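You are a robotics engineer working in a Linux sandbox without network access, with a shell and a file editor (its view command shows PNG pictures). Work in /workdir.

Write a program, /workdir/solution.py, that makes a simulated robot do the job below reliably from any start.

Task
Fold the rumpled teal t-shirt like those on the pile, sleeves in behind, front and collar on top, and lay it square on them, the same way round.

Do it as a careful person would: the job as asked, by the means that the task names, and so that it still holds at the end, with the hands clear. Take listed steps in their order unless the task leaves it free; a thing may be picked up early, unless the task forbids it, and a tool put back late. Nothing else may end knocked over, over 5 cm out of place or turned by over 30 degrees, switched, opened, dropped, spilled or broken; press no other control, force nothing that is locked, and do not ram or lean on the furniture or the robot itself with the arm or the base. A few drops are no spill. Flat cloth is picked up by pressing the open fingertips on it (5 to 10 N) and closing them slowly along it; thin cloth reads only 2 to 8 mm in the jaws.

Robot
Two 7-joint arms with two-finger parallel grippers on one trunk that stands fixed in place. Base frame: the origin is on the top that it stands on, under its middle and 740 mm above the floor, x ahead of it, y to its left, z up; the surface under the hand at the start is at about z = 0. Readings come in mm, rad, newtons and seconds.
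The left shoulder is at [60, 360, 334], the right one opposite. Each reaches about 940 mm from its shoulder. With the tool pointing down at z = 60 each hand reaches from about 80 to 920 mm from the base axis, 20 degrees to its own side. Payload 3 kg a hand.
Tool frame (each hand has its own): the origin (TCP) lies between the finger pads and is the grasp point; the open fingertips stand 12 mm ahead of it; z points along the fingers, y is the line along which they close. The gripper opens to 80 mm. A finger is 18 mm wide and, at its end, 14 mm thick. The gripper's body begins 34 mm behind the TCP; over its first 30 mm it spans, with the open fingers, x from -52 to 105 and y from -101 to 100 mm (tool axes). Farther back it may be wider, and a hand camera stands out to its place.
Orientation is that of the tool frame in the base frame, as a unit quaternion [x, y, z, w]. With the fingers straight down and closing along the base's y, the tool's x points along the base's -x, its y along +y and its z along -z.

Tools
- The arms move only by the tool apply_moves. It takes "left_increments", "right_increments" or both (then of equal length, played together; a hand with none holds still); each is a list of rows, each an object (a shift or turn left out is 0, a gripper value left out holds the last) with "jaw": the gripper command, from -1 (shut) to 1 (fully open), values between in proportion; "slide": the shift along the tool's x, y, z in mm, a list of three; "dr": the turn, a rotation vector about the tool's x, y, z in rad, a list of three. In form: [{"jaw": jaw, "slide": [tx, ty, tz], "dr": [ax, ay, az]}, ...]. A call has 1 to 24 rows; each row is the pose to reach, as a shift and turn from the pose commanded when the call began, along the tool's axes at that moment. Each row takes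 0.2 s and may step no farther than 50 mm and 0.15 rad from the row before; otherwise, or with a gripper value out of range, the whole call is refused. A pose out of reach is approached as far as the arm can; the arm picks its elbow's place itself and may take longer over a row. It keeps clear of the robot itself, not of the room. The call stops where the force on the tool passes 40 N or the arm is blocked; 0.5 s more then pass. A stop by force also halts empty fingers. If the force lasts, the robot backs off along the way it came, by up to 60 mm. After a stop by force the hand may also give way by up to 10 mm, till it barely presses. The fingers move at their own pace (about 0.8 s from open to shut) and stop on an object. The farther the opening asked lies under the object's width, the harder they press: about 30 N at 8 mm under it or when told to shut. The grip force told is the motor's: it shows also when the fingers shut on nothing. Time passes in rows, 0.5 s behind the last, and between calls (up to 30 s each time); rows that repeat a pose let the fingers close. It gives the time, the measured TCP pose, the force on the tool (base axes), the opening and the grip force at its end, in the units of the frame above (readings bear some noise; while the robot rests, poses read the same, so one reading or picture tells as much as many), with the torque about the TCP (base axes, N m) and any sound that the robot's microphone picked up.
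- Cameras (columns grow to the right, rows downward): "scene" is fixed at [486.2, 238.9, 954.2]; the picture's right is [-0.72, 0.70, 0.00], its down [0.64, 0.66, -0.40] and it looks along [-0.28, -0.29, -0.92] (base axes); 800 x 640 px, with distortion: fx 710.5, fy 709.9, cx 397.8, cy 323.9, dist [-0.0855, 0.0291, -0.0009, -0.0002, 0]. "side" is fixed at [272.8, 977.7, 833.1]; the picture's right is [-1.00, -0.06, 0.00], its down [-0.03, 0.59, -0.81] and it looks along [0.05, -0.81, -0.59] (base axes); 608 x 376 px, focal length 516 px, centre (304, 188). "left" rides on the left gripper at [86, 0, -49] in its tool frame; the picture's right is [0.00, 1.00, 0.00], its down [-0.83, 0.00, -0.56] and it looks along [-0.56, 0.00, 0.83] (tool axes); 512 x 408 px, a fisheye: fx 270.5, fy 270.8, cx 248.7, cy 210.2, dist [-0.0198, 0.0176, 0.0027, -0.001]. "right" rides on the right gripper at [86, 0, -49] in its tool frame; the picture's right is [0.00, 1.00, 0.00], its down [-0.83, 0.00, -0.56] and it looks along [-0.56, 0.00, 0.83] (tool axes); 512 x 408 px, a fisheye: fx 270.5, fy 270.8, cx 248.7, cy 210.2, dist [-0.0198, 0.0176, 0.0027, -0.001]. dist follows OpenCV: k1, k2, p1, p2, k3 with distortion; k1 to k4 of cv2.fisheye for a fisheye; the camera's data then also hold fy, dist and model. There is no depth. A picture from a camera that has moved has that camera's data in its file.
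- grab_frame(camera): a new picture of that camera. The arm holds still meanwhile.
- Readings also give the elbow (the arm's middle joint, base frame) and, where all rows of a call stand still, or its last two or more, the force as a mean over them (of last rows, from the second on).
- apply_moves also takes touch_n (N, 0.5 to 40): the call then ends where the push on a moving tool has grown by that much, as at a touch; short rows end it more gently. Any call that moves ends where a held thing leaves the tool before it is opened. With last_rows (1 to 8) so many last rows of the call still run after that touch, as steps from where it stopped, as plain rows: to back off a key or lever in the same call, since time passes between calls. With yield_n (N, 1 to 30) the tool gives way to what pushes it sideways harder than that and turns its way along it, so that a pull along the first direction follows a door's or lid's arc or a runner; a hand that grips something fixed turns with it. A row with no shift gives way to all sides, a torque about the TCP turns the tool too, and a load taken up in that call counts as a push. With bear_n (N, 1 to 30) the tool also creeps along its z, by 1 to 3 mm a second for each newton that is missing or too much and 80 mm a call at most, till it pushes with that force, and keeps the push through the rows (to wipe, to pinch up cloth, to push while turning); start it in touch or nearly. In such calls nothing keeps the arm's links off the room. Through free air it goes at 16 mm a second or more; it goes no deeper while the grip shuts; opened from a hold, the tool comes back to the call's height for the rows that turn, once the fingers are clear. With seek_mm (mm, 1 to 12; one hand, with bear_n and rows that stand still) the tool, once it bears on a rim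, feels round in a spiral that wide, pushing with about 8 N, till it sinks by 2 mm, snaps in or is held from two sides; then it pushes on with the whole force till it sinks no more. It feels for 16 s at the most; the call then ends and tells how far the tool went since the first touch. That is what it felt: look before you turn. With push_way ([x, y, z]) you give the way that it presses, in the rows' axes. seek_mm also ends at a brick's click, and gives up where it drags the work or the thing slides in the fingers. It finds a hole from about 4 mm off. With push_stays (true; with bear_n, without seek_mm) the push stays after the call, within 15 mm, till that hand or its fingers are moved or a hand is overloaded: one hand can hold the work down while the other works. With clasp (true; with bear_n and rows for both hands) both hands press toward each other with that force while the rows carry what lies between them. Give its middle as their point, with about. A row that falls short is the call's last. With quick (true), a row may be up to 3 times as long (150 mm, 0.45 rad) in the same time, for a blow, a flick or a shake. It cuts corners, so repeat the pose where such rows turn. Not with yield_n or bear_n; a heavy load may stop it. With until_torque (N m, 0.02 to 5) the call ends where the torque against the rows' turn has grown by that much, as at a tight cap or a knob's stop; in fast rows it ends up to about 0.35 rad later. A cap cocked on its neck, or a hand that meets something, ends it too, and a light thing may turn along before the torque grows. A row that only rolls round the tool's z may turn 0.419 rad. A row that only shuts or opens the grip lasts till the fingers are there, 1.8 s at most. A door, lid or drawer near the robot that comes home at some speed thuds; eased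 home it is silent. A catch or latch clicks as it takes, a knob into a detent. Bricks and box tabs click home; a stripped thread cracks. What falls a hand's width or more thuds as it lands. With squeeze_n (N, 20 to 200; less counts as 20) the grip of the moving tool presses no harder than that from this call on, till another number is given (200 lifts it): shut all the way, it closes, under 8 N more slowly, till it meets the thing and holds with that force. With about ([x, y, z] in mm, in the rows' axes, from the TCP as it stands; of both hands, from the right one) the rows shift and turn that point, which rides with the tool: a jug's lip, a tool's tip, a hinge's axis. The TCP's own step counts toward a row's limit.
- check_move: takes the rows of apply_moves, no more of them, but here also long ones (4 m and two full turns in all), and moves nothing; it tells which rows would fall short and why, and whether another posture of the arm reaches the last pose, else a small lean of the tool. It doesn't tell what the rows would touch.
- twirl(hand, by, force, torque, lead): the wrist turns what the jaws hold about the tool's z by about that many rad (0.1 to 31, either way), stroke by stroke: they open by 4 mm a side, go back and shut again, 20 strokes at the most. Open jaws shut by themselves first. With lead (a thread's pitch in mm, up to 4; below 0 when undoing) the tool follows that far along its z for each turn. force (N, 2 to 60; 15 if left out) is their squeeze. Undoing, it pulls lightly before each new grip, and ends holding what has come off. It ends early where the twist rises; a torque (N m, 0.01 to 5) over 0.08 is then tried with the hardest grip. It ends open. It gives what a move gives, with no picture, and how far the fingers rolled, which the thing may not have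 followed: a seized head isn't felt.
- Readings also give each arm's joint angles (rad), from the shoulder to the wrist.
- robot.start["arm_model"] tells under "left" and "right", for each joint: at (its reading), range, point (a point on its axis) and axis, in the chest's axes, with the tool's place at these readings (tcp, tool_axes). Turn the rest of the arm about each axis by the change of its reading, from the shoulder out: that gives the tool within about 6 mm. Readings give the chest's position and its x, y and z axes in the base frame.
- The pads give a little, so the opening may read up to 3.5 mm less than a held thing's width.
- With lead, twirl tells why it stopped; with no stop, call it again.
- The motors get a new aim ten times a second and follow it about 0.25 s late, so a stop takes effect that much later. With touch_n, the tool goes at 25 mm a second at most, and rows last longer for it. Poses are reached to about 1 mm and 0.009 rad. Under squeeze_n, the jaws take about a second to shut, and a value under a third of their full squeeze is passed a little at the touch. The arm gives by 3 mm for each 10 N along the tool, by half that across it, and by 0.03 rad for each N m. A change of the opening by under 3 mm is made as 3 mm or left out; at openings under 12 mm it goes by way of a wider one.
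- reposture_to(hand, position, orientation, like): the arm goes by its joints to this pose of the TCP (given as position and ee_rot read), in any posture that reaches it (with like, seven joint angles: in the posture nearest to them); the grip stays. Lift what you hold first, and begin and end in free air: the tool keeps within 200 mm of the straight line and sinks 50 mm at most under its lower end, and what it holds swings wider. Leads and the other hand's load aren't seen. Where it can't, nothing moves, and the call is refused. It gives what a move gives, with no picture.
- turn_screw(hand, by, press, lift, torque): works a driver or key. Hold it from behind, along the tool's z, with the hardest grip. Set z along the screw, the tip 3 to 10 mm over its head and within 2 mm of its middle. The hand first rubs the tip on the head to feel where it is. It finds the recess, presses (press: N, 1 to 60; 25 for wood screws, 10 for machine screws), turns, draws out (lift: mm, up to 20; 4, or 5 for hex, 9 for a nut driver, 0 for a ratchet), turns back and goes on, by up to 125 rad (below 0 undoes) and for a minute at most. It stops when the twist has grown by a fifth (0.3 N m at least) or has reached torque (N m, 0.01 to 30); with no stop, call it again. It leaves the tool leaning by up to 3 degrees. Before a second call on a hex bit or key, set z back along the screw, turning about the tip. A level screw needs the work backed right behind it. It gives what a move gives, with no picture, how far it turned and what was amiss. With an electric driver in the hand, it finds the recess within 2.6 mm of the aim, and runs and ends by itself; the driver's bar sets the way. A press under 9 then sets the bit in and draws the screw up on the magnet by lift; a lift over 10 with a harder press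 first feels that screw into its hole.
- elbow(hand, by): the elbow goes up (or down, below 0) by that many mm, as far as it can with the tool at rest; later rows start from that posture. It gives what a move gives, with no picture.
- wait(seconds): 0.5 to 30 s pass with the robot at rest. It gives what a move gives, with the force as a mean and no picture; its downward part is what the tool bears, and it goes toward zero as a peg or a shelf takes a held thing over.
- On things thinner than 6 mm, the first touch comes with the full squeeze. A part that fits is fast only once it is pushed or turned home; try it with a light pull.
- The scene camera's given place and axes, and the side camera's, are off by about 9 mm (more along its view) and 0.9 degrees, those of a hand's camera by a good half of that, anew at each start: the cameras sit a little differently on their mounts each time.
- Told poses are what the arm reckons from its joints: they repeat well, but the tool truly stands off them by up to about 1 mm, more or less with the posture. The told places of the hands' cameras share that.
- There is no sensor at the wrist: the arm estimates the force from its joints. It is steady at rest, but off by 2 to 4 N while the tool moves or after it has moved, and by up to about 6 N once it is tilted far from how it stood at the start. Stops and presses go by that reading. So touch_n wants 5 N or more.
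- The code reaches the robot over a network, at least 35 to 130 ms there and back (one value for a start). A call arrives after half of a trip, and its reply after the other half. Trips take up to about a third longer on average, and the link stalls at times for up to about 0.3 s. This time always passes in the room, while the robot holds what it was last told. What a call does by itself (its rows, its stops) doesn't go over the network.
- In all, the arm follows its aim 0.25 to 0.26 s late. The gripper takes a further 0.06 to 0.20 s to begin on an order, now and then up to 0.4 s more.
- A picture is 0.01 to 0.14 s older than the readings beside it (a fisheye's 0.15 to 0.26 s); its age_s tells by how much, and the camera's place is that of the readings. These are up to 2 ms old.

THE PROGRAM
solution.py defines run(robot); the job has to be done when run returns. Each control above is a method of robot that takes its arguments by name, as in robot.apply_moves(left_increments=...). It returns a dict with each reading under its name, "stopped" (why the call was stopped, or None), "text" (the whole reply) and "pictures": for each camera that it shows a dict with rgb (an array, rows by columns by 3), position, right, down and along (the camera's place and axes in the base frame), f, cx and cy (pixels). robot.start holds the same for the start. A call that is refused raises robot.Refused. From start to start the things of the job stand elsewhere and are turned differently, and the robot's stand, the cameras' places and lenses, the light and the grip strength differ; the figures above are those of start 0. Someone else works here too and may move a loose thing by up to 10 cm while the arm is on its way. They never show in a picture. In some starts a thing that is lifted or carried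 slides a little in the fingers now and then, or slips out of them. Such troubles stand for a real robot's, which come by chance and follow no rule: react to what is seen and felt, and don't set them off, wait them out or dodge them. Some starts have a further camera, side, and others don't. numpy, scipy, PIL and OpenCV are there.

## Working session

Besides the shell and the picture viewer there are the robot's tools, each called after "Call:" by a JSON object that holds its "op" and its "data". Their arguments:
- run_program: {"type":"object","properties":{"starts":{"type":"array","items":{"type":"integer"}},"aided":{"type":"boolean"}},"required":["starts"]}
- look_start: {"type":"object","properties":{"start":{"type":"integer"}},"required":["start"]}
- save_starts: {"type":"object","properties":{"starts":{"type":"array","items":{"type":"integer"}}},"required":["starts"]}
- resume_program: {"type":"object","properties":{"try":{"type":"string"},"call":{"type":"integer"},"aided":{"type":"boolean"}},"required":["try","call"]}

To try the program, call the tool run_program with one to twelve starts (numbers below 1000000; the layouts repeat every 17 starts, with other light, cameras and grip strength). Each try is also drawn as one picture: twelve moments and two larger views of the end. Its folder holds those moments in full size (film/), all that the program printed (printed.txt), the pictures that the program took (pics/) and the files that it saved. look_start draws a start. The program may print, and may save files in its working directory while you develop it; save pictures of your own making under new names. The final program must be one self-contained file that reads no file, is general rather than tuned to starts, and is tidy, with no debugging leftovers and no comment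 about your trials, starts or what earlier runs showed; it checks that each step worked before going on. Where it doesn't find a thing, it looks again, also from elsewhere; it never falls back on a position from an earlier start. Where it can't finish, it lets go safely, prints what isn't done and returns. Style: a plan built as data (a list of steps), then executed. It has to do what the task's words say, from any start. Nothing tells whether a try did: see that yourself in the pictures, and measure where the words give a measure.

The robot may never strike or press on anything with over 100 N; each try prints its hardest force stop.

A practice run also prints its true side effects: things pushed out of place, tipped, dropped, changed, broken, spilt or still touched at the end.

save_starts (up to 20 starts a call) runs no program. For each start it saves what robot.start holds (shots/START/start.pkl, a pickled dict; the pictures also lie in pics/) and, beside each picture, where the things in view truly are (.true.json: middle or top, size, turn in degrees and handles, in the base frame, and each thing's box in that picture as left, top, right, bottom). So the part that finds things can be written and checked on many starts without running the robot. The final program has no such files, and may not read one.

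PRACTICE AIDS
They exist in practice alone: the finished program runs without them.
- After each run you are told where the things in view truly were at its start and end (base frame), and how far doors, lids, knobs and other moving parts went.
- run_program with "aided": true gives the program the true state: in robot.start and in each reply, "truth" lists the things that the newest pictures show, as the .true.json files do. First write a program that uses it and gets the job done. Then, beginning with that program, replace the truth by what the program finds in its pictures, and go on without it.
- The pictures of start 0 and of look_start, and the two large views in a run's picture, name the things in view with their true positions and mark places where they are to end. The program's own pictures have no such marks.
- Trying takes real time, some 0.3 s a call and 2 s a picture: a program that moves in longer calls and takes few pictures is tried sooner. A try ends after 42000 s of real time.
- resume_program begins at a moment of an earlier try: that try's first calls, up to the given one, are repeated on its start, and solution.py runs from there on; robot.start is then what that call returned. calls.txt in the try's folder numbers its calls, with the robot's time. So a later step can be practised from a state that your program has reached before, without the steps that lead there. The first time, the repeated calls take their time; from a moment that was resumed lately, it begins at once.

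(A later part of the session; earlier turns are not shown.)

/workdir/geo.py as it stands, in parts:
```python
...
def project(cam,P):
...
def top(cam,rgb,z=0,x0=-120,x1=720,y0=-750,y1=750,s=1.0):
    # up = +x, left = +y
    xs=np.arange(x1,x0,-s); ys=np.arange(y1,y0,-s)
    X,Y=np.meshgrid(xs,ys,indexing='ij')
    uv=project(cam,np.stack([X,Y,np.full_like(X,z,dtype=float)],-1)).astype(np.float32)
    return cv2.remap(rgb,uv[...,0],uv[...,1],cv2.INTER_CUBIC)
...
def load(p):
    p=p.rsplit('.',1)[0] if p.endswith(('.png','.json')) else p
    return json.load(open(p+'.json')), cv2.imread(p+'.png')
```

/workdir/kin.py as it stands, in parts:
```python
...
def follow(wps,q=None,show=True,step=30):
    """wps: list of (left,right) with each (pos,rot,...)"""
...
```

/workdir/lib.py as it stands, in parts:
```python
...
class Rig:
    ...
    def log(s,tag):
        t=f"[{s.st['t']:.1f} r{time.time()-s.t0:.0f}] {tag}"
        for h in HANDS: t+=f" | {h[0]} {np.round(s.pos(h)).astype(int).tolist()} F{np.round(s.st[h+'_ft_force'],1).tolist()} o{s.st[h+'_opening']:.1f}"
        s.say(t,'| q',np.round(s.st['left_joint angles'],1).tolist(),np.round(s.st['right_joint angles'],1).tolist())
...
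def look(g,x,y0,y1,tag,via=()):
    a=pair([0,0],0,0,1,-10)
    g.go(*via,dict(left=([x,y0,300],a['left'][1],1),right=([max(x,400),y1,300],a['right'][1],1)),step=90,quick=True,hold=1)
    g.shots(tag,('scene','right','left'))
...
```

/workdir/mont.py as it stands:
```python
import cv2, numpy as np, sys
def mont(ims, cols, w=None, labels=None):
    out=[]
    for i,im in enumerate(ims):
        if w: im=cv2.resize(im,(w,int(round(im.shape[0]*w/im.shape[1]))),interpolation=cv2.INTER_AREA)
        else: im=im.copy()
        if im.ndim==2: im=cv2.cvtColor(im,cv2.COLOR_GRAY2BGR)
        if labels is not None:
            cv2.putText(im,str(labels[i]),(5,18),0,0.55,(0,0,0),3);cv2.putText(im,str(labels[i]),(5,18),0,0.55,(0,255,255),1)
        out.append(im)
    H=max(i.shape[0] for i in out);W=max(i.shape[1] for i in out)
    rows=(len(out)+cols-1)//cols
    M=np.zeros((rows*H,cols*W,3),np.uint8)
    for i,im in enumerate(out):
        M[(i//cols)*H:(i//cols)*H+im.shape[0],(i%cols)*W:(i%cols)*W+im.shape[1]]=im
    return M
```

View /workdir/tmp/a.png

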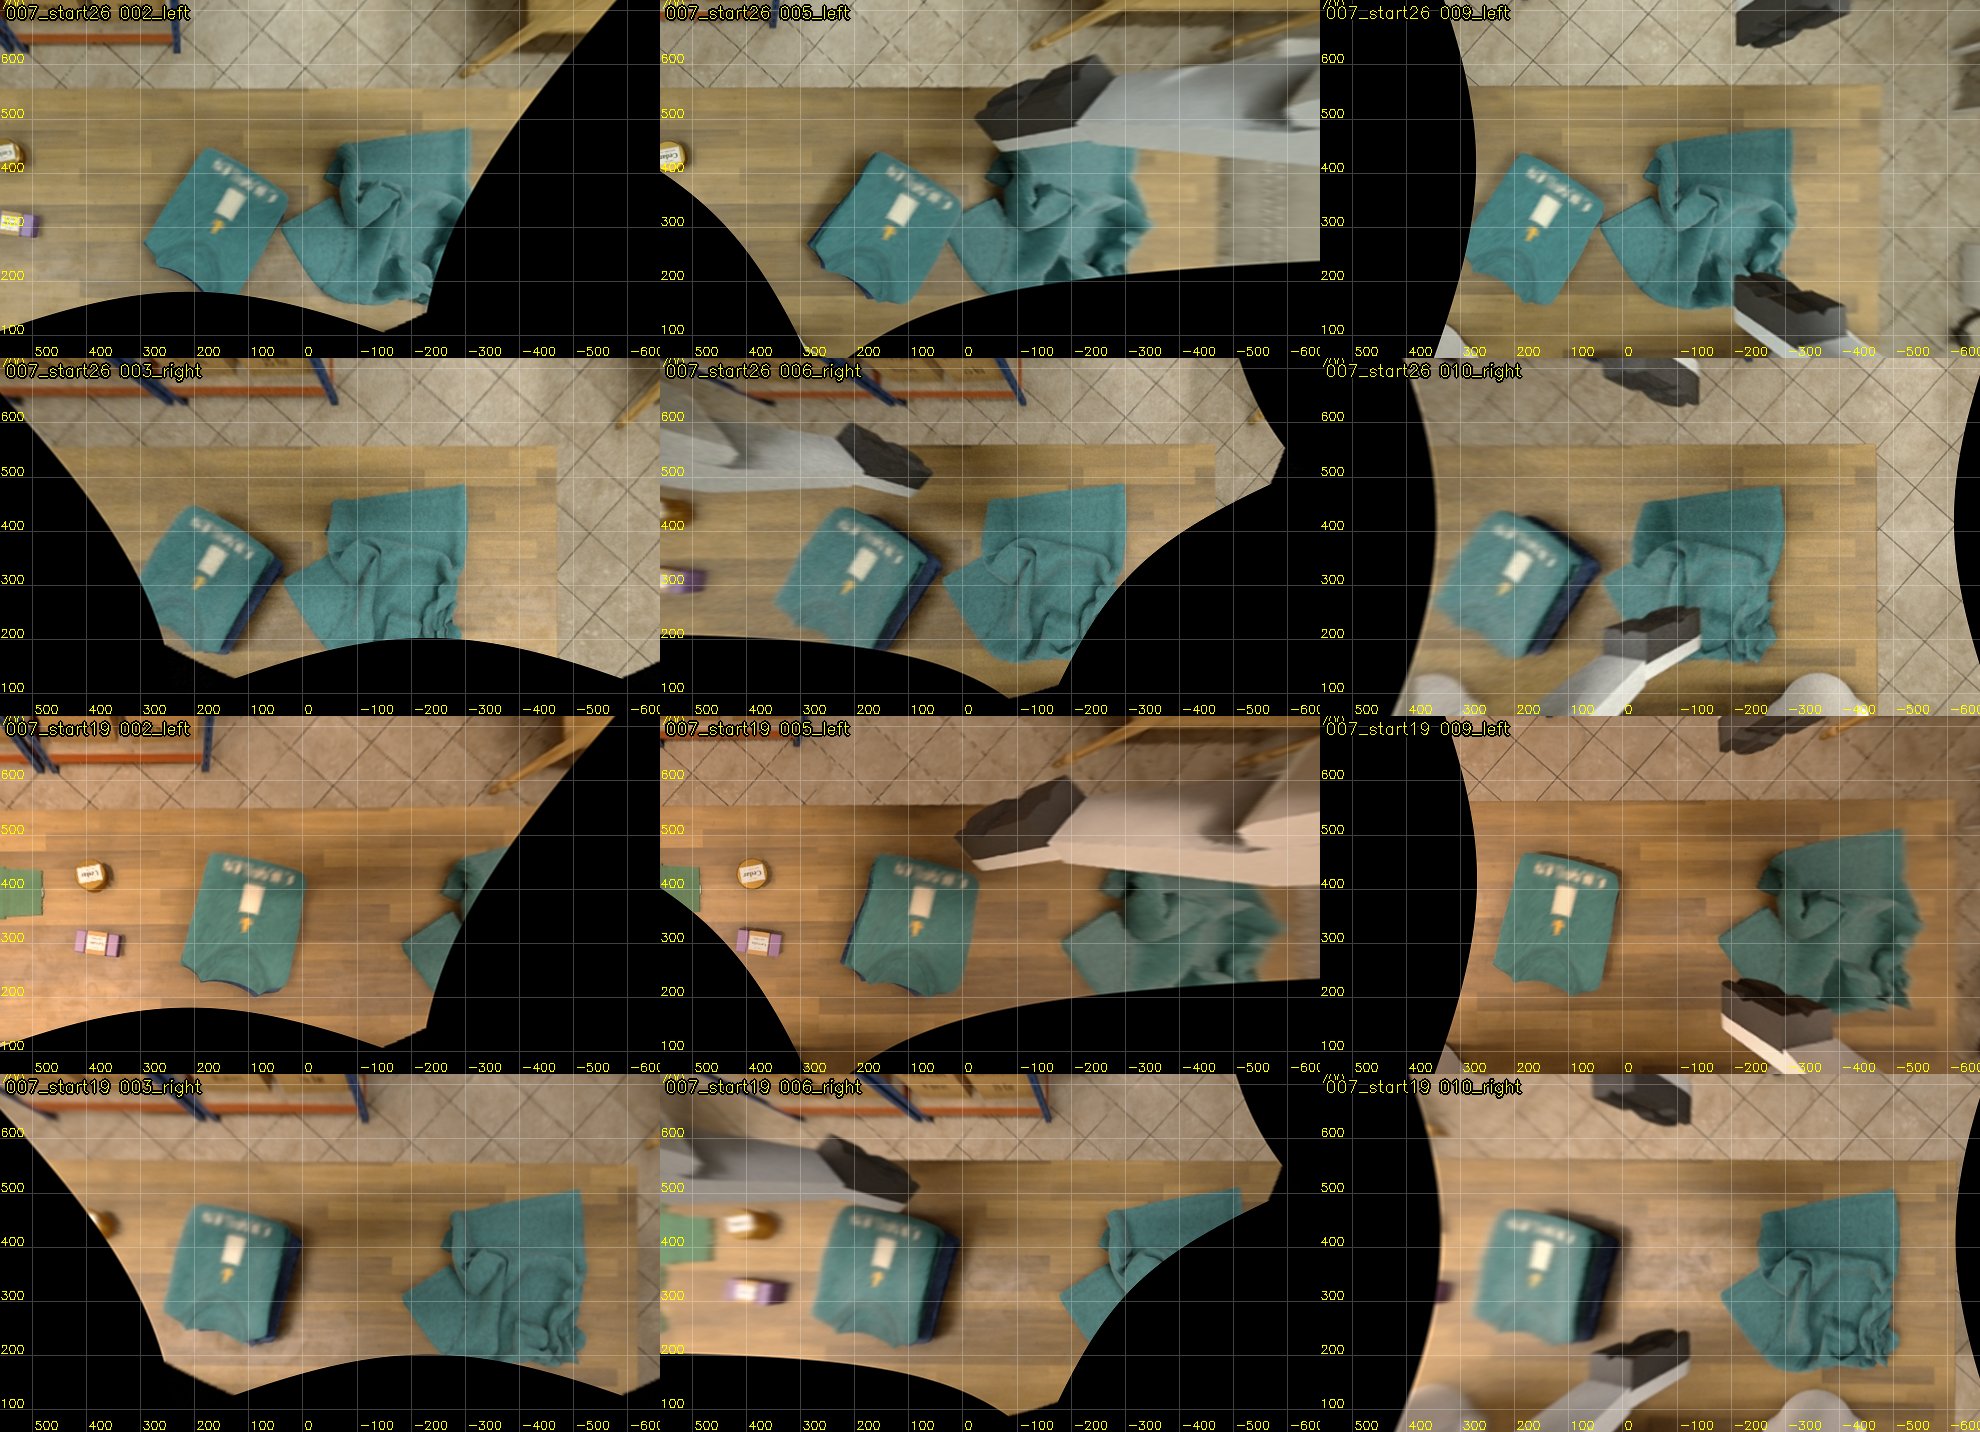

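```bash
mkdir -p /workdir/src && cd /workdir && cat > stat.py <<'E'
import glob,cv2,numpy as np
from geo import *
import sys
res=[]
for d in sorted(glob.glob('runs/007_*')+glob.glob('runs/006_*')+glob.glob('runs/004_*')):
    for h in ('left','right'):
        f=sorted(glob.glob(d+f'/pics/*_{h}.png'))[-1]
        c,im=load(f); t=top(c,im,0,170,530,-400,300,3).astype(float); t=t[t.sum(-1)>30]
        B,G,R=t.T; s=np.log((G+2)/(R+2)); b=np.log((B+2)/(G+2))
        te=s>0.2; wo=(s<-0.1)
        if te.sum()<200: continue
        res.append([*np.percentile(s[te],[5,50]),*np.percentile(b[te],[2,50,98]),*np.percentile(s[wo],[5,50,95]),np.median(b[wo]),np.median(G[te]),np.median(G[wo]),np.median(s[te])-np.median(s[wo])])
res=np.array(res); np.set_printoptions(precision=2,suppress=True,linewidth=200)
print('teal s5 s50 | b2 b50 b98 | wood s5 s50 s95 b | Gt Gw ds'); print(res.min(0)); print(np.median(res,0)); print(res.max(0)); print(len(res))
for k in (19,26):
    f=sorted(glob.glob(f'runs/007_start{k}/pics/*_right.png'))[1]; c,im=load(f)
    def at(p): 
        u,v=project(c,np.array([p],float))[0]; q=im[int(v)-1:int(v)+2,int(u)-1:int(u)+2].reshape(-1,3).mean(0); return q[::-1].round(),round(np.log(q[1]/q[2]),2),round(np.log(q[0]/q[1]),2)
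    print(k,'floor',at([620,-200,0]),'wood',at([530,-100,0]),'blue',at([330,14,10] if k==19 else [255,85,10]))
f=sorted(glob.glob(f'runs/007_start19/pics/*_left.png'))[1]; c,im=load(f); print('mailer',at([400,520,2]),'teal',at([300,160,42]),'print',at([375,105,42]))
E
mv stat.py cstat.py; python cstat.py
```

```text
teal s5 s50 | b2 b50 b98 | wood s5 s50 s95 b | Gt Gw ds
[ 0.21  0.27 -0.37 -0.12 -0.1  -0.41 -0.32 -0.26 -0.55 52.   81.    0.45]
[  0.24   0.39  -0.12  -0.05  -0.01  -0.25  -0.21  -0.15  -0.38 107.   126.     0.6 ]
[  0.34   0.52   0.     0.03   0.37  -0.15  -0.12  -0.1   -0.26 149.   153.     0.71]
72
19 floor (array([166., 143., 117.]), np.float64(-0.15), np.float64(-0.2)) wood (array([170., 131.,  81.]), np.float64(-0.26), np.float64(-0.48)) blue (array([45., 29., 13.]), np.float64(-0.46), np.float64(-0.77))
26 floor (array([176., 162., 136.]), np.float64(-0.08), np.float64(-0.17)) wood (array([166., 138.,  87.]), np.float64(-0.18), np.float64(-0.47)) blue (array([48., 56., 68.]), np.float64(0.14), np.float64(0.2))
mailer (array([122., 146., 100.]), np.float64(0.18), np.float64(-0.37)) teal (array([ 97., 135., 120.]), np.float64(0.34), np.float64(-0.12)) print (array([253., 213., 168.]), np.float64(-0.17), np.float64(-0.23))
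```

```bash
cd /workdir && cat > src/1_head.py <<'E'
"""Folds the rumpled t-shirt like those on the pile and lays it square on them.

The shirt is hung by its hem and laid out front up. It is turned over about one side's fold line,
which makes the first side fold; the other side is folded in; the collar half goes over the hem half.
The packet is then taken by its open end and laid on the pile. Every step begins with a look.
Lengths are in mm and angles in degrees, in the base frame.
"""
import cv2
import numpy as np
from scipy import ndimage
from scipy.optimize import least_squares
from scipy.spatial import cKDTree
from scipy.spatial.transform import Rotation

HANDS = ('left', 'right')
SIDE = {'left': 1, 'right': -1}
SHOULDER = {'left': np.array([60., 360., 334.]), 'right': np.array([60., -360., 334.])}

# Half the outline of the open shirt: along it from the top of the collar, and across from its middle.
HALF_SHIRT = [(10, 0), (8, 25), (0, 45), (30, 152), (62, 238), (155, 203), (162, 152), (430, 152), (430, 0)]
SHIRT_LENGTH, HEM_LENGTH = 430, 304


class Trouble(Exception):
    """A step did not work."""


def way(degrees):
    return np.array([np.cos(np.radians(degrees)), np.sin(np.radians(degrees))])


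def heading(v):
    return np.degrees(np.arctan2(v[1], v[0]))


def left_of(v):
    return np.array([-v[1], v[0]])


def size(v):
    return np.linalg.norm(v, axis=-1)


def unit(v):
    return v / size(v)


def at(xy, z):
    return np.array([xy[0], xy[1], z], float)


def wrapped(degrees):
    return (degrees + 180) % 360 - 180


class Frame:
    """Axes on the table: u along a heading, v to the left of it."""

    def __init__(self, origin, degrees):
        self.origin, self.degrees = np.array(origin, float), degrees
        self.u, self.v = way(degrees), way(degrees + 90)

    def point(self, u, v):
        return self.origin + np.multiply.outer(u, self.u) + np.multiply.outer(v, self.v)

    def coords(self, points):
        return (points - self.origin) @ self.u, (points - self.origin) @ self.v

    def moved(self, u=0., v=0., turn=0.):
        return Frame(self.point(u, v), self.degrees + turn)


E
cat > src/2_vision.py <<'E'
# ---------------------------------------------------------------- pictures

CELL = 2.
GRID = np.stack(np.meshgrid(np.arange(80, 720, CELL), np.arange(-720, 560, CELL), indexing='ij'), -1)


def cells(points):
    """Where points of the table lie in a map of it, as (rows, columns)."""
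    return np.moveaxis((np.asarray(points) - GRID[0, 0]) / CELL, -1, 0)


def read_map(chart, points):
    return ndimage.map_coordinates(chart.astype(np.float32), cells(points), order=1, mode='nearest')


def disc(radius):
    width = 2 * int(radius / CELL) + 1
    return cv2.getStructuringElement(cv2.MORPH_ELLIPSE, (width, width))


def grown(mask, by):
    change = cv2.dilate if by > 0 else cv2.erode
    return change(mask.astype(np.uint8), disc(abs(by))) > 0


def pieces(mask, least_area):
    """The connected parts of a map with their holes filled, largest first."""
    labels, count = ndimage.label(mask)
    areas = np.bincount(labels.ravel(), minlength=count + 1)[1:] * CELL ** 2
    return [ndimage.binary_fill_holes(labels == i + 1) for i in np.argsort(-areas) if areas[i] >= least_area]


def outline(mask):
    """The border of a map's largest part, counterclockwise and evenly spaced."""
    found, _ = cv2.findContours(mask.astype(np.uint8), cv2.RETR_EXTERNAL, cv2.CHAIN_APPROX_NONE)
    border = max(found, key=len)[:, 0, ::-1] * CELL + GRID[0, 0]
    if cv2.contourArea(border.astype(np.float32), oriented=True) < 0:
        border = border[::-1]
    return spaced(ndimage.gaussian_filter1d(border, 1, axis=0, mode='wrap'), CELL)


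def spaced(polygon, step):
    ring = np.vstack([polygon, polygon[:1]])
    run = np.r_[0, np.cumsum(size(np.diff(ring, axis=0)))]
    return np.stack([np.interp(np.arange(0, run[-1], step), run, column) for column in ring.T], -1)


class View:
    """A picture from a hand's fisheye camera, which can be laid out on a level plane."""

    def __init__(self, picture, hand, opening, mount):
        self.picture, self.hand, self.opening = picture, hand, opening
        self.set_mount(mount)
        light = np.log(cv2.GaussianBlur(picture['rgb'].astype(np.float32), (0, 0), 0.7) + 3)
        self.grey = light.mean(-1)
        tints = np.diff(light, axis=-1)
        bench = GRID[50:220:3, 160:500:3]
        samples = self.sample(tints, bench, 0)[self.sees(bench, 0)]
        if len(samples) < 50:
            samples = tints.reshape(-1, 2)
        wood = np.median(samples[samples[:, 0] < np.percentile(samples[:, 0], 10) + 0.2], axis=0)
        self.green, self.blue = np.moveaxis(tints - wood, -1, 0)

    def set_mount(self, mount):
        """Corrects the camera's told place by a shift and a turn in its own axes."""
        told = np.array([self.picture[axis] for axis in ('right', 'down', 'along')], float)
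        self.position = np.array(self.picture['position'], float) + mount[:3] @ told
        self.axes = Rotation.from_rotvec(mount[3:] @ told).apply(told)

    def rays(self, points, z):
        places = np.concatenate([points, np.full(points.shape[:-1] + (1,), float(z))], -1)
        return places - self.position

    def pixels(self, points, z):
        x, y, depth = np.moveaxis(self.rays(points, z) @ self.axes.T, -1, 0)
        off_axis = np.hypot(x, y) + 1e-9
        angle = np.minimum(np.arctan2(off_axis, depth), 1.4)
        bent = angle * (1 + sum(k * angle ** (2 * i + 2) for i, k in enumerate(self.picture['dist'])))
        return (self.picture['cx'] + self.picture['f'] * x / off_axis * bent,
                self.picture['cy'] + self.picture['fy'] * y / off_axis * bent, angle)

    def sample(self, image, points, z):
        column, row, _ = self.pixels(points, z)
        return cv2.remap(image, column.astype(np.float32), row.astype(np.float32), cv2.INTER_LINEAR)

    def sees(self, points, z):
        """Which points lie in the picture and are not behind the hand's own fingers."""
        column, row, angle = self.pixels(points, z)
        height, width = self.grey.shape
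        x, y, depth = np.moveaxis(self.rays(points, z) @ self.axes.T, -1, 0)
        between_fingers = np.abs(x) < (self.opening / 2 - 12) / 105 * depth
        return ((column > 3) & (column < width - 4) & (row > 3) & (row < height - 4) & (angle < 1.05)
                & ((y < 0.25 * depth) | (between_fingers & (y < 0.6 * depth))))

    def colours(self, z):
        """Maps of where it shows teal cloth and where bare wood, on the plane at height z."""
        seen = self.sees(GRID, z)
        green, blue = self.sample(self.green, GRID, z), self.sample(self.blue, GRID, z)
        return seen & (green > 0.29) & (blue > 0.1) & (blue < 0.62), seen & (green < 0.27) & (blue < 0.2)


def teal_map(views, z):
    """Where the views agree on teal cloth at height z."""
    teal, wood = np.any([view.colours(z) for view in views], axis=0)
    return grown(grown(teal & ~wood, -2), 2)


def grain(view, points, blur):
    """The table's grain as a view shows it, where that is usable, and how it changes with the mount."""
    wood = (np.abs(view.sample(view.green, points, 0)) < 0.1) & (np.abs(view.sample(view.blue, points, 0)) < 0.14)
    usable = ndimage.binary_erosion(ndimage.binary_closing(wood) & view.sees(points, 0), iterations=3).astype(np.float32)

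    def smooth(chart, width):
        return cv2.GaussianBlur(chart * usable, (0, 0), width) / (cv2.GaussianBlur(usable, (0, 0), width) + 1e-4)

    grey = view.sample(view.grey, points, 0)
    band = smooth(grey, blur) - smooth(grey, 2.5 * blur)
    band /= np.sqrt(smooth(band ** 2, 12) + 1e-5)
    rays = view.rays(points, 0)
    slope = np.stack(np.gradient(band, points[1, 0, 0] - points[0, 0, 0]), -1)
    pull = np.concatenate([slope, -(slope * rays[..., :2]).sum(-1, keepdims=True) / rays[..., 2:]], -1)
    change = -np.concatenate([pull @ view.axes.T, np.cross(rays, pull) @ view.axes.T], -1)
    return band, ndimage.binary_erosion(usable, iterations=2) * (-rays[..., 2] / size(rays)) ** 2, change


def calibrate(views, far_edge):
    """The hand cameras' errors of mounting, from how the table's grain matches between views."""
    points = np.stack(np.meshgrid(np.arange(140, far_edge - 15, 3.), np.arange(-420, 440, 3.), indexing='ij'), -1)
    mounts, stiffness = np.zeros(12), np.diag(np.tile(np.repeat([1 / 3.5 ** 2, 1 / 0.007 ** 2], 3), 2))
    first = [6 * HANDS.index(view.hand) for view in views]
    for blur in (4, 4, 3, 3, 2, 2, 1.5, 1.5, 1, 1, 1):
        maps = [grain(view, points, blur) for view in views]
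        normal, pull = stiffness.copy(), stiffness @ mounts
        for i, (band_a, weight_a, change_a) in enumerate(maps):
            for j, (band_b, weight_b, change_b) in enumerate(maps[:i]):
                both = weight_a * weight_b > 0
                miss = (band_a - band_b)[both]
                rows = np.zeros((len(miss), 12))
                rows[:, first[i]:first[i] + 6] += change_a[both]
                rows[:, first[j]:first[j] + 6] -= change_b[both]
                weighted = rows.T * ((weight_a * weight_b)[both] / (1 + miss ** 2) / (4 * blur ** 2))
                normal += weighted @ rows
                pull += weighted @ miss
        mounts -= 1.5 * np.linalg.solve(normal, pull)
        for view, k in zip(views, first):
            view.set_mount(mounts[k:k + 6])
    return dict(zip(HANDS, mounts.reshape(2, 6)))


def table_edges(views):
    """The x of the table's far edge and the y of its right edge: where the wood gives way to the floor."""
    paler = []
    for view in views:
        bare = view.sees(GRID, 0) & (view.sample(view.green, GRID, 0) < 0.25)
        paler.append(np.ma.array(view.sample(view.blue, GRID, 0), mask=~bare))
    paler = np.ma.median(np.ma.stack(paler), axis=0)

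    def step(profile, places, least):
        rise = ndimage.gaussian_filter1d(np.interp(np.arange(len(places)), *np.ma.nonzero(profile + 9),
                                                   profile.compressed()), 3, order=1) * (np.abs(places) > least)
        return places[rise.argmax()] if rise.max() > 0.005 else places[-1]

    xs, ys = GRID[:, 0, 0], GRID[0, :, 1]
    far = step(np.ma.median(paler[:, np.abs(ys) < 350], axis=1), xs, 450)
    right = step(np.ma.median(paler[(xs > 250) & (xs < far - 10)][:, ys < 0], axis=0)[::-1], ys[ys < 0][::-1], 300)
    return far, right


E
cat > vt.py <<'E'
import glob,json,re,ast,cv2,numpy as np,time,sys
for f in sorted(glob.glob('src/[123]*.py')): exec(open(f).read())
from mont import mont
np.set_printoptions(precision=1,suppress=True,linewidth=200)
def loadv(f,opening=80,mounts=None):
    c=json.load(open(f[:-4]+'.json')); c['rgb']=cv2.imread(f)[...,::-1].copy(); h='left' if 'left' in f else 'right'
    return View(c,h,opening,mounts[h] if mounts else np.zeros(6))
def pics(d,h): return sorted(glob.glob(f'{d}/pics/*_{h}.png'))
def truth(k):
    th={}
    for f in glob.glob(f'shots/{k%17}/pics/*.true.json'):
        for t in json.load(open(f))['things']: th[t['name']]=t
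    return th
def show(im): return np.ascontiguousarray(im[::-1,::-1])
def colour(views,z=2):
    acc=0;w=1e-6
    for v in views:
        s=v.sees(GRID,z)*(-v.rays(GRID,z)[...,2]/size(v.rays(GRID,z)))**4; acc=acc+v.sample(v.picture['rgb'],GRID,z)[...,::-1]*s[...,None]; w=w+s
    return (acc/w[...,None]).astype(np.uint8)
def dot(im,p,col=(0,0,255),r=2):
    for q in np.atleast_2d(p):
        a,b=cells(q); cv2.circle(im,(int(round(b)),int(round(a))),r,col,-1)
E
cat > t_cal.py <<'E'
from vt import *
ims=[]
for d in sorted(glob.glob('runs/007_*')):
    k=int(d.split('start')[1]); vs=[loadv(f) for h in HANDS for f in pics(d,h)]
    e0=table_edges(vs); t=time.time(); a=colour(vs); m=calibrate(vs,e0[0]); t=time.time()-t
    print(k,e0,table_edges(vs),round(t,1),*[np.r_[m[h][:3],np.degrees(m[h][3:])*10] for h in HANDS])
    if k in (19,26,31): b=colour(vs); dot(b,[c[:2] for c in truth(k)['teal t-shirt']['own_corners']],r=1); dot(b,outline(pieces(teal_map(vs,2),9000)[0]),(0,255,255),0); ims+=[show(a),show(b)]
cv2.imwrite('tmp/a.png',mont([cv2.resize(i,None,fx=1.5,fy=1.5) for i in ims],2))
E
python t_cal.py
```

```text
19 (np.float64(558.0), np.float64(-620.0)) (np.float64(558.0), np.float64(-618.0)) 2.3 [-3.4  6.2  8.2 -1.1 -1.2  3.6] [ 3.3 -4.1 -4.4 -4.8  2.1 -3.6]
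20 (np.float64(606.0), np.float64(-420.0)) (np.float64(606.0), np.float64(-422.0)) 2.6 [  1.4   2.9 -10.1   1.6  -0.3   2.7] [-2.1 -2.6 -7.8 -4.5  3.8 -2.2]
21 (np.float64(606.0), np.float64(-520.0)) (np.float64(608.0), np.float64(-518.0)) 2.4 [-0.3 -3.1  4.9 -5.   5.2  0.2] [-1.6 -0.5  5.9 -0.  -3.3  3.4]
22 (np.float64(602.0), np.float64(-514.0)) (np.float64(608.0), np.float64(-518.0)) 2.4 [  0.    3.6  -8.2  -2.   -2.8 -10.2] [-0.9  2.1 -7.3 -4.8  1.1 -3.7]
24 (np.float64(564.0), np.float64(-434.0)) (np.float64(558.0), np.float64(-424.0)) 2.2 [-1.  -1.7 -1.7  7.1 -1.7  0.9] [ 4.6  1.8  4.1 -9.1  0.9  4.7]
25 (np.float64(602.0), np.float64(-514.0)) (np.float64(606.0), np.float64(-520.0)) 2.5 [-0.3  1.5 -1.4 -5.1  5.3 -2.2] [-6.6 -0.7 -2.1  1.8  3.1  0. ]
26 (np.float64(558.0), np.float64(-470.0)) (np.float64(558.0), np.float64(-470.0)) 2.2 [-0.5  1.6  5.7  1.6 -2.9 -0.2] [ 6.5 -1.3 -5.2 -1.1 -2.4  0.2]
27 (np.float64(606.0), np.float64(-532.0)) (np.float64(608.0), np.float64(-520.0)) 2.5 [ 4.1 -3.5 -7.7 -5.7 -1.2 -3.3] [ 0.9  1.2 21.2  2.8  3.9  3.3]
29 (np.float64(556.0), np.float64(-476.0)) (np.float64(558.0), np.float64(-470.0)) 2.1 [-0.6 -3.5 -0.8 -0.8  4.  -3.4] [ 3.6  0.1  4.2 -2.9  1.7  0.8]
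30 (np.float64(604.0), np.float64(-614.0)) (np.float64(608.0), np.float64(-618.0)) 2.3 [ 3.7  0.6 -3.7 -0.7 -1.2  1.5] [  5.    1.4 -14.9  -0.7   4.8   0.1]
31 (np.float64(550.0), np.float64(-470.0)) (np.float64(556.0), np.float64(-470.0)) 2.0 [ 3.9 -1.  -1.8 -5.7 -0.3  2.2] [-1.6  4.3  4.9 -2.9 -0.8  0.9]
32 (np.float64(606.0), np.float64(-514.0)) (np.float64(606.0), np.float64(-520.0)) 2.4 [-2.6 -1.6  2.8  0.6 -2.3 -2. ] [-3.8  3.5 -1.9  1.7 -0.4  1. ]
```

View /workdir/tmp/a.png

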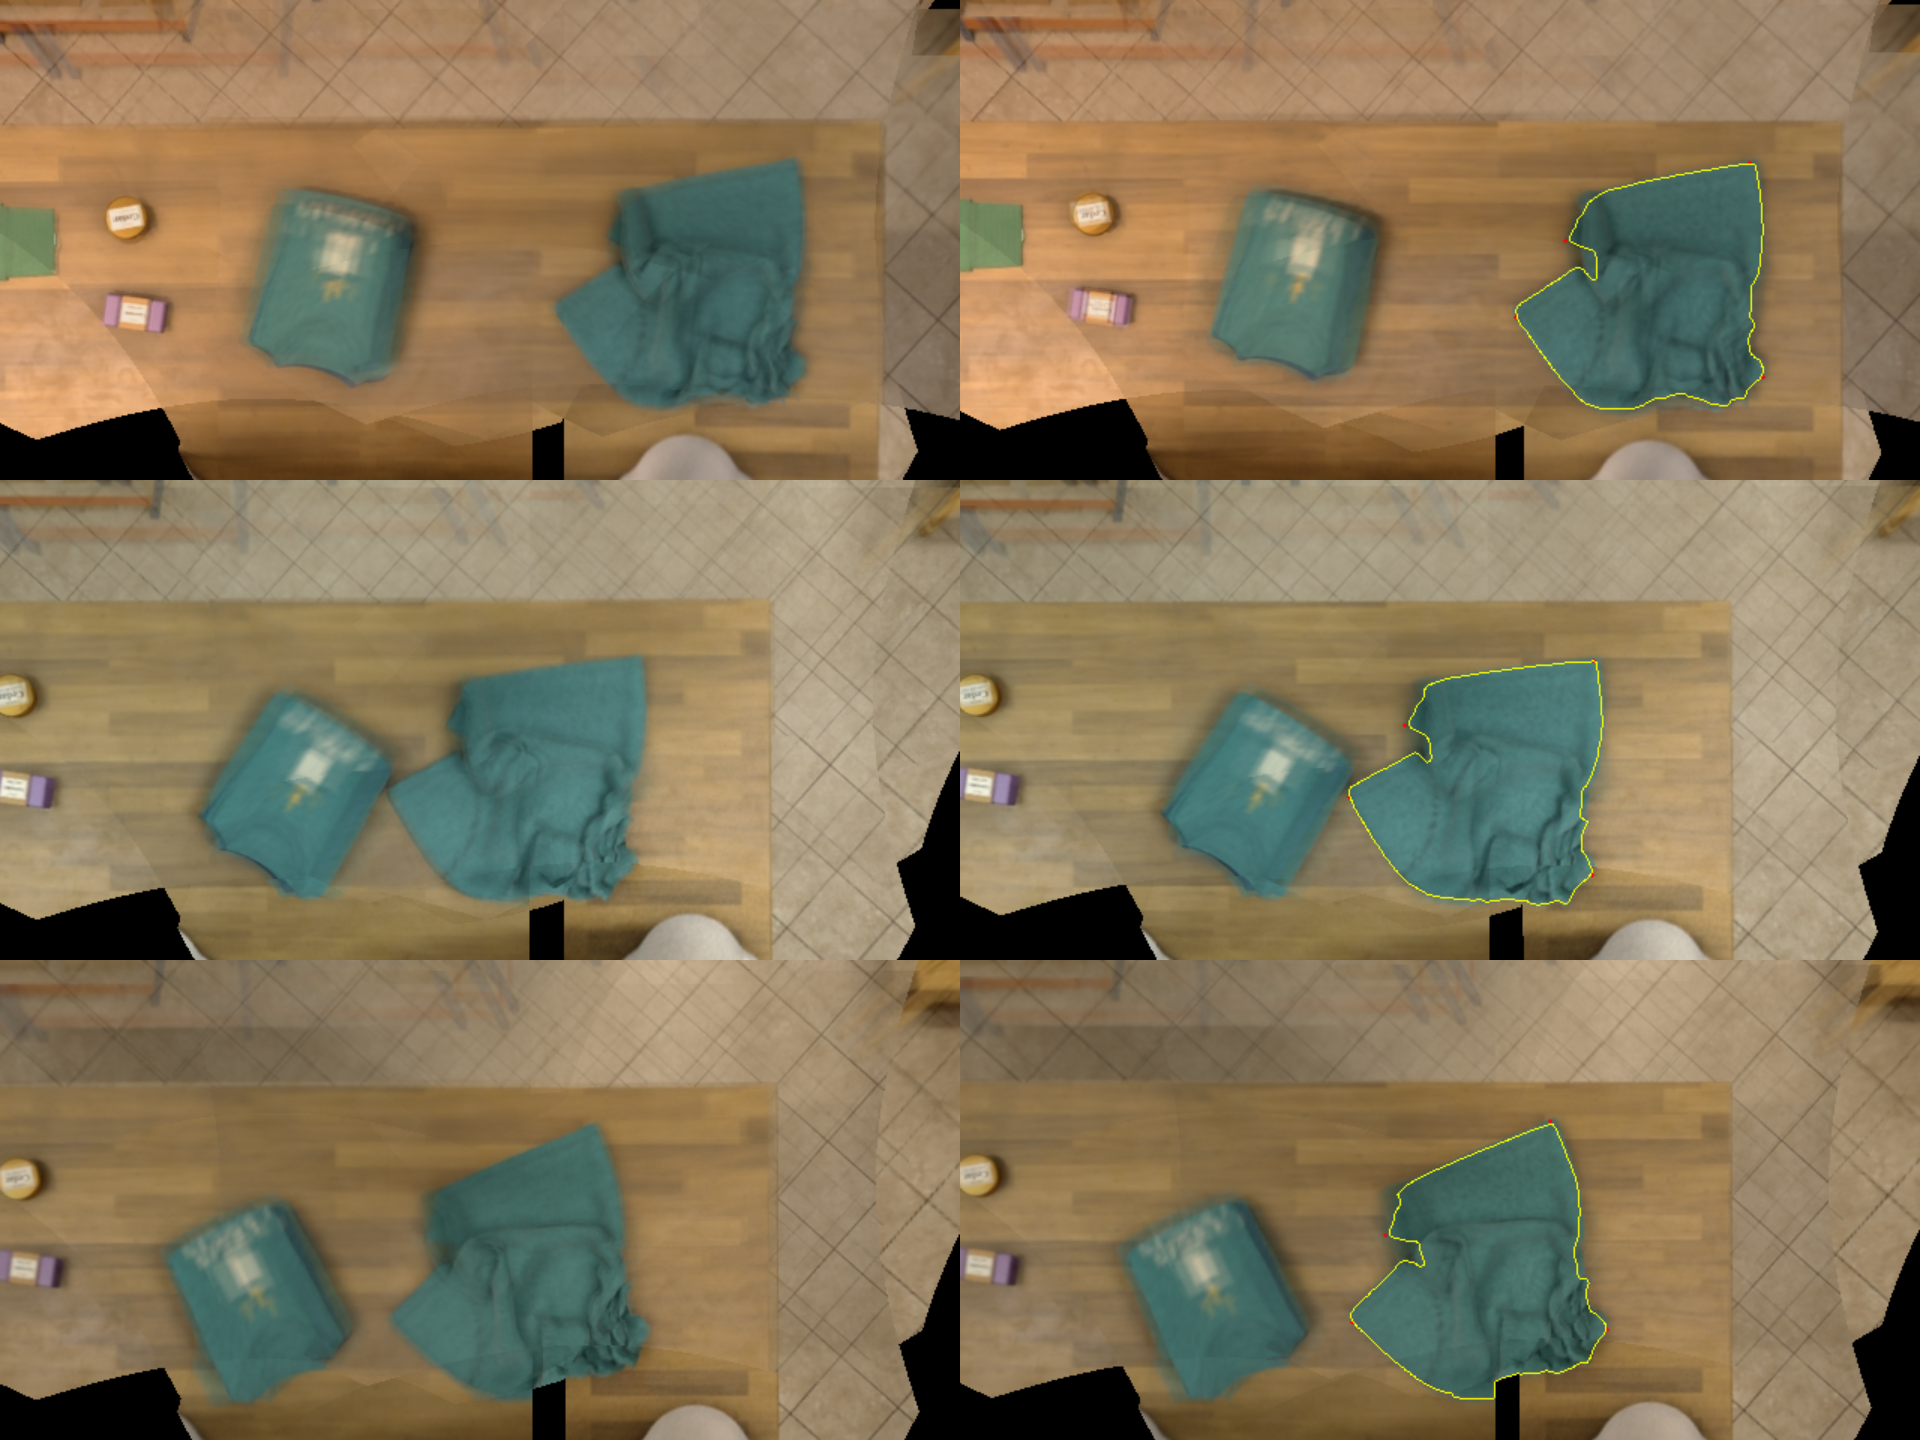

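```bash
cd /workdir && cat > src/3_shapes.py <<'E'
# ---------------------------------------------------------------- shapes

def straight(xs, ys, slack=3.):
    """Offset and slope of the line that most of the points follow."""
    good = np.isfinite(ys)
    xs, ys = xs[good], ys[good]
    if len(xs) < 4:
        raise Trouble('an edge of the cloth is out of sight')
    slopes = np.tan(np.radians(np.arange(-25, 25.1, 0.5)))
    offsets = ys - slopes[:, None] * xs
    cost = np.minimum(np.abs(offsets[:, :, None] - offsets[:, None, :]), slack).sum(-1)
    row, column = np.unravel_index(cost.argmin(), cost.shape)
    near = np.abs(offsets[row] - offsets[row, column]) < slack
    return np.polyfit(xs[near], ys[near], 1)[::-1] if near.sum() > 2 else (offsets[row, column], slopes[row])


class Shape:
    """A piece of cloth seen from above."""

    def __init__(self, mask):
        self.mask, self.border = mask, outline(mask)
        self.area, self.centre = mask.sum() * CELL ** 2, GRID[mask].mean(0)

    def reach(self, frame, axis, sign, places):
        """How far it reaches toward one end of the frame's axis, at places on the other axis."""
        u, v = frame.coords(self.border)
        out, across = (u, v) if axis == 'u' else (v, u)
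        near = np.abs(across - np.reshape(places, (-1, 1))) < CELL * 1.5
        far = np.where(near, sign * out, -np.inf).max(-1) + CELL / 2
        return np.where(np.isfinite(far), sign * far, np.nan)

    def side(self, frame, sign, first, last):
        places = np.linspace(first, last, 40)
        return straight(places, self.reach(frame, 'v', sign, places))

    def end(self, frame, sign, v, half_width=8):
        """The u of one of its ends, about a given v."""
        found = self.reach(frame, 'u', sign, np.linspace(v - half_width, v + half_width, 9))
        if not np.isfinite(found).any():
            raise Trouble('an end of the cloth is not where it should be')
        return np.nanmedian(found)

    def squared(self, frame, first, last):
        """The frame moved onto the line midway between the two sides, and the width between them."""
        for _ in range(2):
            left, right = self.side(frame, 1, first, last), self.side(frame, -1, first, last)
            frame = frame.moved(0, (left[0] + right[0]) / 2, np.degrees(np.arctan((left[1] + right[1]) / 2)))
        return frame, left[0] - right[0] + (left[1] - right[1]) * (first + last) / 2


def print_map(views, shape, z):
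    """Where a piece of cloth shows the pale print of the shirt's front."""
    shares = [np.ma.array(view.sample(view.green, GRID, z) < 0.27, mask=~view.sees(GRID, z)) for view in views]
    return (np.ma.mean(np.ma.stack(shares), axis=0).filled(0) >= 0.5) & grown(shape.mask, -8)


class Pile:
    """The folded shirts. The frame lies in their middle, with u from the collar to the fold."""
    TOP = 42

    def __init__(self, views):
        choices = []
        for mask in pieces(grown(grown(ndimage.binary_fill_holes(teal_map(views, self.TOP - 4)), -14), 14), 25000):
            shape = Shape(mask)
            centre, sides, degrees = cv2.minAreaRect(shape.border.astype(np.float32))
            pale = print_map(views, shape, self.TOP)
            if pale.sum() * CELL ** 2 > 400 and max(sides) < 290 and shape.area > 0.85 * sides[0] * sides[1]:
                frame = Frame(centre, degrees + 90 * (sides[1] > sides[0]))
                frame = frame.moved(turn=180 * (frame.coords(GRID[pale].mean(0))[0] < 0))
                choices.append((shape.centre[1], shape, frame))
        if not choices:
            raise Trouble('the pile is not to be seen')
        _, self.shape, frame = max(choices, key=lambda choice: choice[0])
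        frame, self.width = self.shape.squared(frame, -70, 85)
        fold, collar = self.shape.end(frame, 1, 0, 60), frame.coords(self.shape.border)[0].min() - 2 * CELL
        self.length = fold - collar
        self.frame = Frame(frame.point((fold + collar) / 2, 0), wrapped(frame.degrees))

    def gap(self, points):
        """How far points lie outside the pile."""
        beyond = np.abs(np.stack(self.frame.coords(points), -1)) - [self.length / 2, self.width / 2]
        return size(np.maximum(beyond, 0)) + np.minimum(beyond.max(-1), 0)


def loose_shirt(views, pile, z):
    found = pieces(teal_map(views, z) & (pile.gap(GRID) > 12) & (GRID[..., 1] < pile.frame.origin[1] + 100), 20000)
    if not found:
        raise Trouble('the shirt is not to be seen')
    return Shape(found[0])


def straight_runs(border, slack=3.5):
    """Start and count of the longest straight stretch of a border from each of its points on."""
    twice, runs = np.vstack([border, border]), []
    for start in range(0, len(border), 2):
        count = 20
        while count < len(border) // 2:
            run = twice[start:start + count + 2] - twice[start]
            if np.ptp(run @ left_of(unit(run[-1]))) > slack:
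                break
            count += 2
        runs.append((start, count))
    return runs


def find_hem(shape):
    """Where to pinch the hem's two ends, the heading out of the hem, and how much hem lies between.

    The hem is the longest straight edge. Where a part of it is doubled under, its corner is the
    tip that looks out from beneath the cloth a little farther on.
    """
    border = shape.border
    start, count = max(straight_runs(border), key=lambda run: run[1])
    ring = np.roll(border, -start, axis=0)
    middle = ring[count // 6:count - count // 6]
    frame = Frame(middle.mean(0), heading(middle[-1] - middle[0]) - 90)
    offset, slope = straight(*frame.coords(middle)[::-1])
    frame = frame.moved(offset + CELL / 2, 0, -np.degrees(np.arctan(slope)))
    ends = {hand: shape.side(frame, side, -30, -8)[0] for hand, side in SIDE.items()}
    missing = HEM_LENGTH - (ends['left'] - ends['right'])
    places = {hand: frame.point(-8, ends[hand] - 15 * side) for hand, side in SIDE.items()}
    span = ends['left'] - ends['right'] - 30
    back, on = np.roll(border, 8, axis=0) - border, np.roll(border, -8, axis=0) - border
    bend = wrapped(heading(on.T) - heading(-back.T))
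    tips = []
    for hand in HANDS if missing > 35 else ():
        apart = size(border - frame.point(0, ends[hand]))
        tips += [(bend[i], hand, i) for i in np.flatnonzero((apart > 0.5 * missing) & (apart < missing + 15))]
    if tips and max(tips)[0] > 50:
        _, hand, i = max(tips)
        places[hand] = border[i] + 8 * unit(unit(back[i]) + unit(on[i]))
        span = HEM_LENGTH - 30
    return places, wrapped(frame.degrees), span


def shirt_outline():
    half = np.array(HALF_SHIRT, float)
    return spaced(np.vstack([half, half[-2:0:-1] * [1, -1]]), 6)


def fit_open_shirt(shape, far_edge):
    """The frame of the open shirt, with u from the collar to the hem, and the share of its outline that fits."""
    pattern, tree = shirt_outline(), cKDTree(shape.border)

    def misses(pose):
        points = Frame(pose[:2], pose[2]).point(*pattern.T)
        return np.where(points[:, 0] < far_edge - 4, tree.query(points)[0], np.nan)

    fits = [least_squares(lambda pose: np.nan_to_num(misses(pose), nan=5), [*shape.centre - 210 * way(degrees), degrees],
                          loss='cauchy', f_scale=4, x_scale=[1, 1, 0.3], diff_step=1e-3, max_nfev=40)
            for degrees in range(15, 375, 30)]
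    pose = min(fits, key=lambda fit: fit.cost).x
    off = misses(pose)
    return Frame(pose[:2], wrapped(pose[2])), np.mean(off[np.isfinite(off)] < 12)


E
cat > t_hem.py <<'E'
from vt import *
ims=[]
for d in sorted(glob.glob('runs/007_*')):
    k=int(d.split('start')[1]); vs=[loadv(f) for h in HANDS for f in pics(d,h)]; m=calibrate(vs,table_edges(vs)[0])
    T=truth(k); t=T['folded teal t-shirt'] if 'folded teal t-shirt' in T else None
    p=Pile(vs); s=loose_shirt(vs,p,2); t0=time.time(); pl,phi,span=find_hem(s); t0=time.time()-t0
    c=np.array(T['teal t-shirt']['own_corners'])[:,:2]; F=Frame(c[1],heading(c[0]-c[1])-heading(np.array([-41,264])))
    print(k,'pile',np.array(p.frame.coords(np.array(t['centre'][:2]))),round(p.frame.degrees-(t['yaw']-90),1),round(p.length),round(p.width),'hem',*[np.array(F.coords(pl[h]))+[494,-257] for h in HANDS],round(phi-F.degrees,1),round(span),round(t0,1))
    b=colour(vs); dot(b,s.border,(0,255,255),0); dot(b,p.shape.border,(0,255,255),0); dot(b,list(pl.values())); ims.append(show(b)[40:300,60:620])
cv2.imwrite('tmp/a.png',mont(ims,3))
E
python - <<'E'
import json,glob
print([t for t in json.load(open(glob.glob('/workdir/shots/0/pics/*scene.true.json')[0]))['things'] if 'folded teal' in t['name']])
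E
python t_hem.py
```

```text
[{'name': 'folded teal t-shirt', 'centre': [388.0, 212.0, 31.0], 'size': [189.0, 229.0, 21.0], 'yaw': 118.0, 'tilt': 0, 'foot_top_z': [21.0, 42.0], 'box': [360, 457, 532, 645]}]
19 pile [-1.7 -0.7] 0.8 211 175 hem [453.1  -7.5] [ 488.6 -249.5] -3.5 274 0.0
20 pile [-1.   1.3] 1.8 212 176 hem [452.5  -8.3] [ 490.2 -246.8] -2.4 274 0.0
21 pile [1.3 1.9] 1.5 212 174 hem [453.6  -8.8] [ 488.9 -248.5] -3.3 274 0.0
22 pile [0.8 0.6] 1.1 209 175 hem [452.6  -8.7] [ 487.7 -249.6] -3.4 274 0.0
24 pile [-0.4  1.3] 1.5 217 175 hem [453.   -6.3] [ 488.2 -246.6] -3.6 274 0.0
25 pile [0.9 1.4] 0.9 213 173 hem [453.1  -6.8] [ 487.4 -247.2] -3.9 274 0.0
26 pile [-0.9  0.7] 0.2 212 175 hem [453.9  -7.4] [ 490.  -246.1] -2.8 274 0.0
27 pile [-2.2 -0.9] -0.1 210 173 hem [453.5  -7.1] [ 482.3 -248.4] -5.8 274 0.0
29 pile [-0.8  2. ] -0.1 214 176 hem [451.   -9.8] [ 488.3 -245.9] -3.1 274 0.0
30 pile [-2.3 -0.2] 1.7 209 174 hem [454.7  -8.8] [ 489.8 -250.1] -3.1 274 0.0
31 pile [-1.7  1. ] 0.8 212 176 hem [453.1  -7.1] [ 487.1 -246. ] -3.5 274 0.0
32 pile [0.  1.3] 0.9 210 174 hem [453.   -9.9] [ 486.9 -249.8] -3.6 274 0.0
```

```bash
cd /workdir && cat > t_p.py <<'E'
from vt import *
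ims=[]
for k in (21,32):
    d=f'runs/007_start{k}'; vs=[loadv(f) for h in HANDS for f in pics(d,h)]; m=calibrate(vs,table_edges(vs)[0])
    t=truth(k)['folded teal t-shirt']; F=Frame(t['centre'][:2],t['yaw']-90)
    U,Vv=np.meshgrid(np.arange(150,-150,-0.7),np.arange(150,-150,-0.7),indexing='ij'); P=F.point(U,Vv)
    for v,z in ((vs[1],42),(vs[3],42),(vs[3],31),(vs[5],42)):
        im=v.sample(v.picture['rgb'],P,z)[...,::-1].copy(); c=lambda u,w:(int((150-w)/.7),int((150-u)/.7)); cv2.rectangle(im,c(114.5,94.5),c(-114.5,-94.5),(0,0,255),1); ims.append(im)
cv2.imwrite('tmp/a.png',mont(ims,4))
E
python t_p.py
```

```text
(no output)
```

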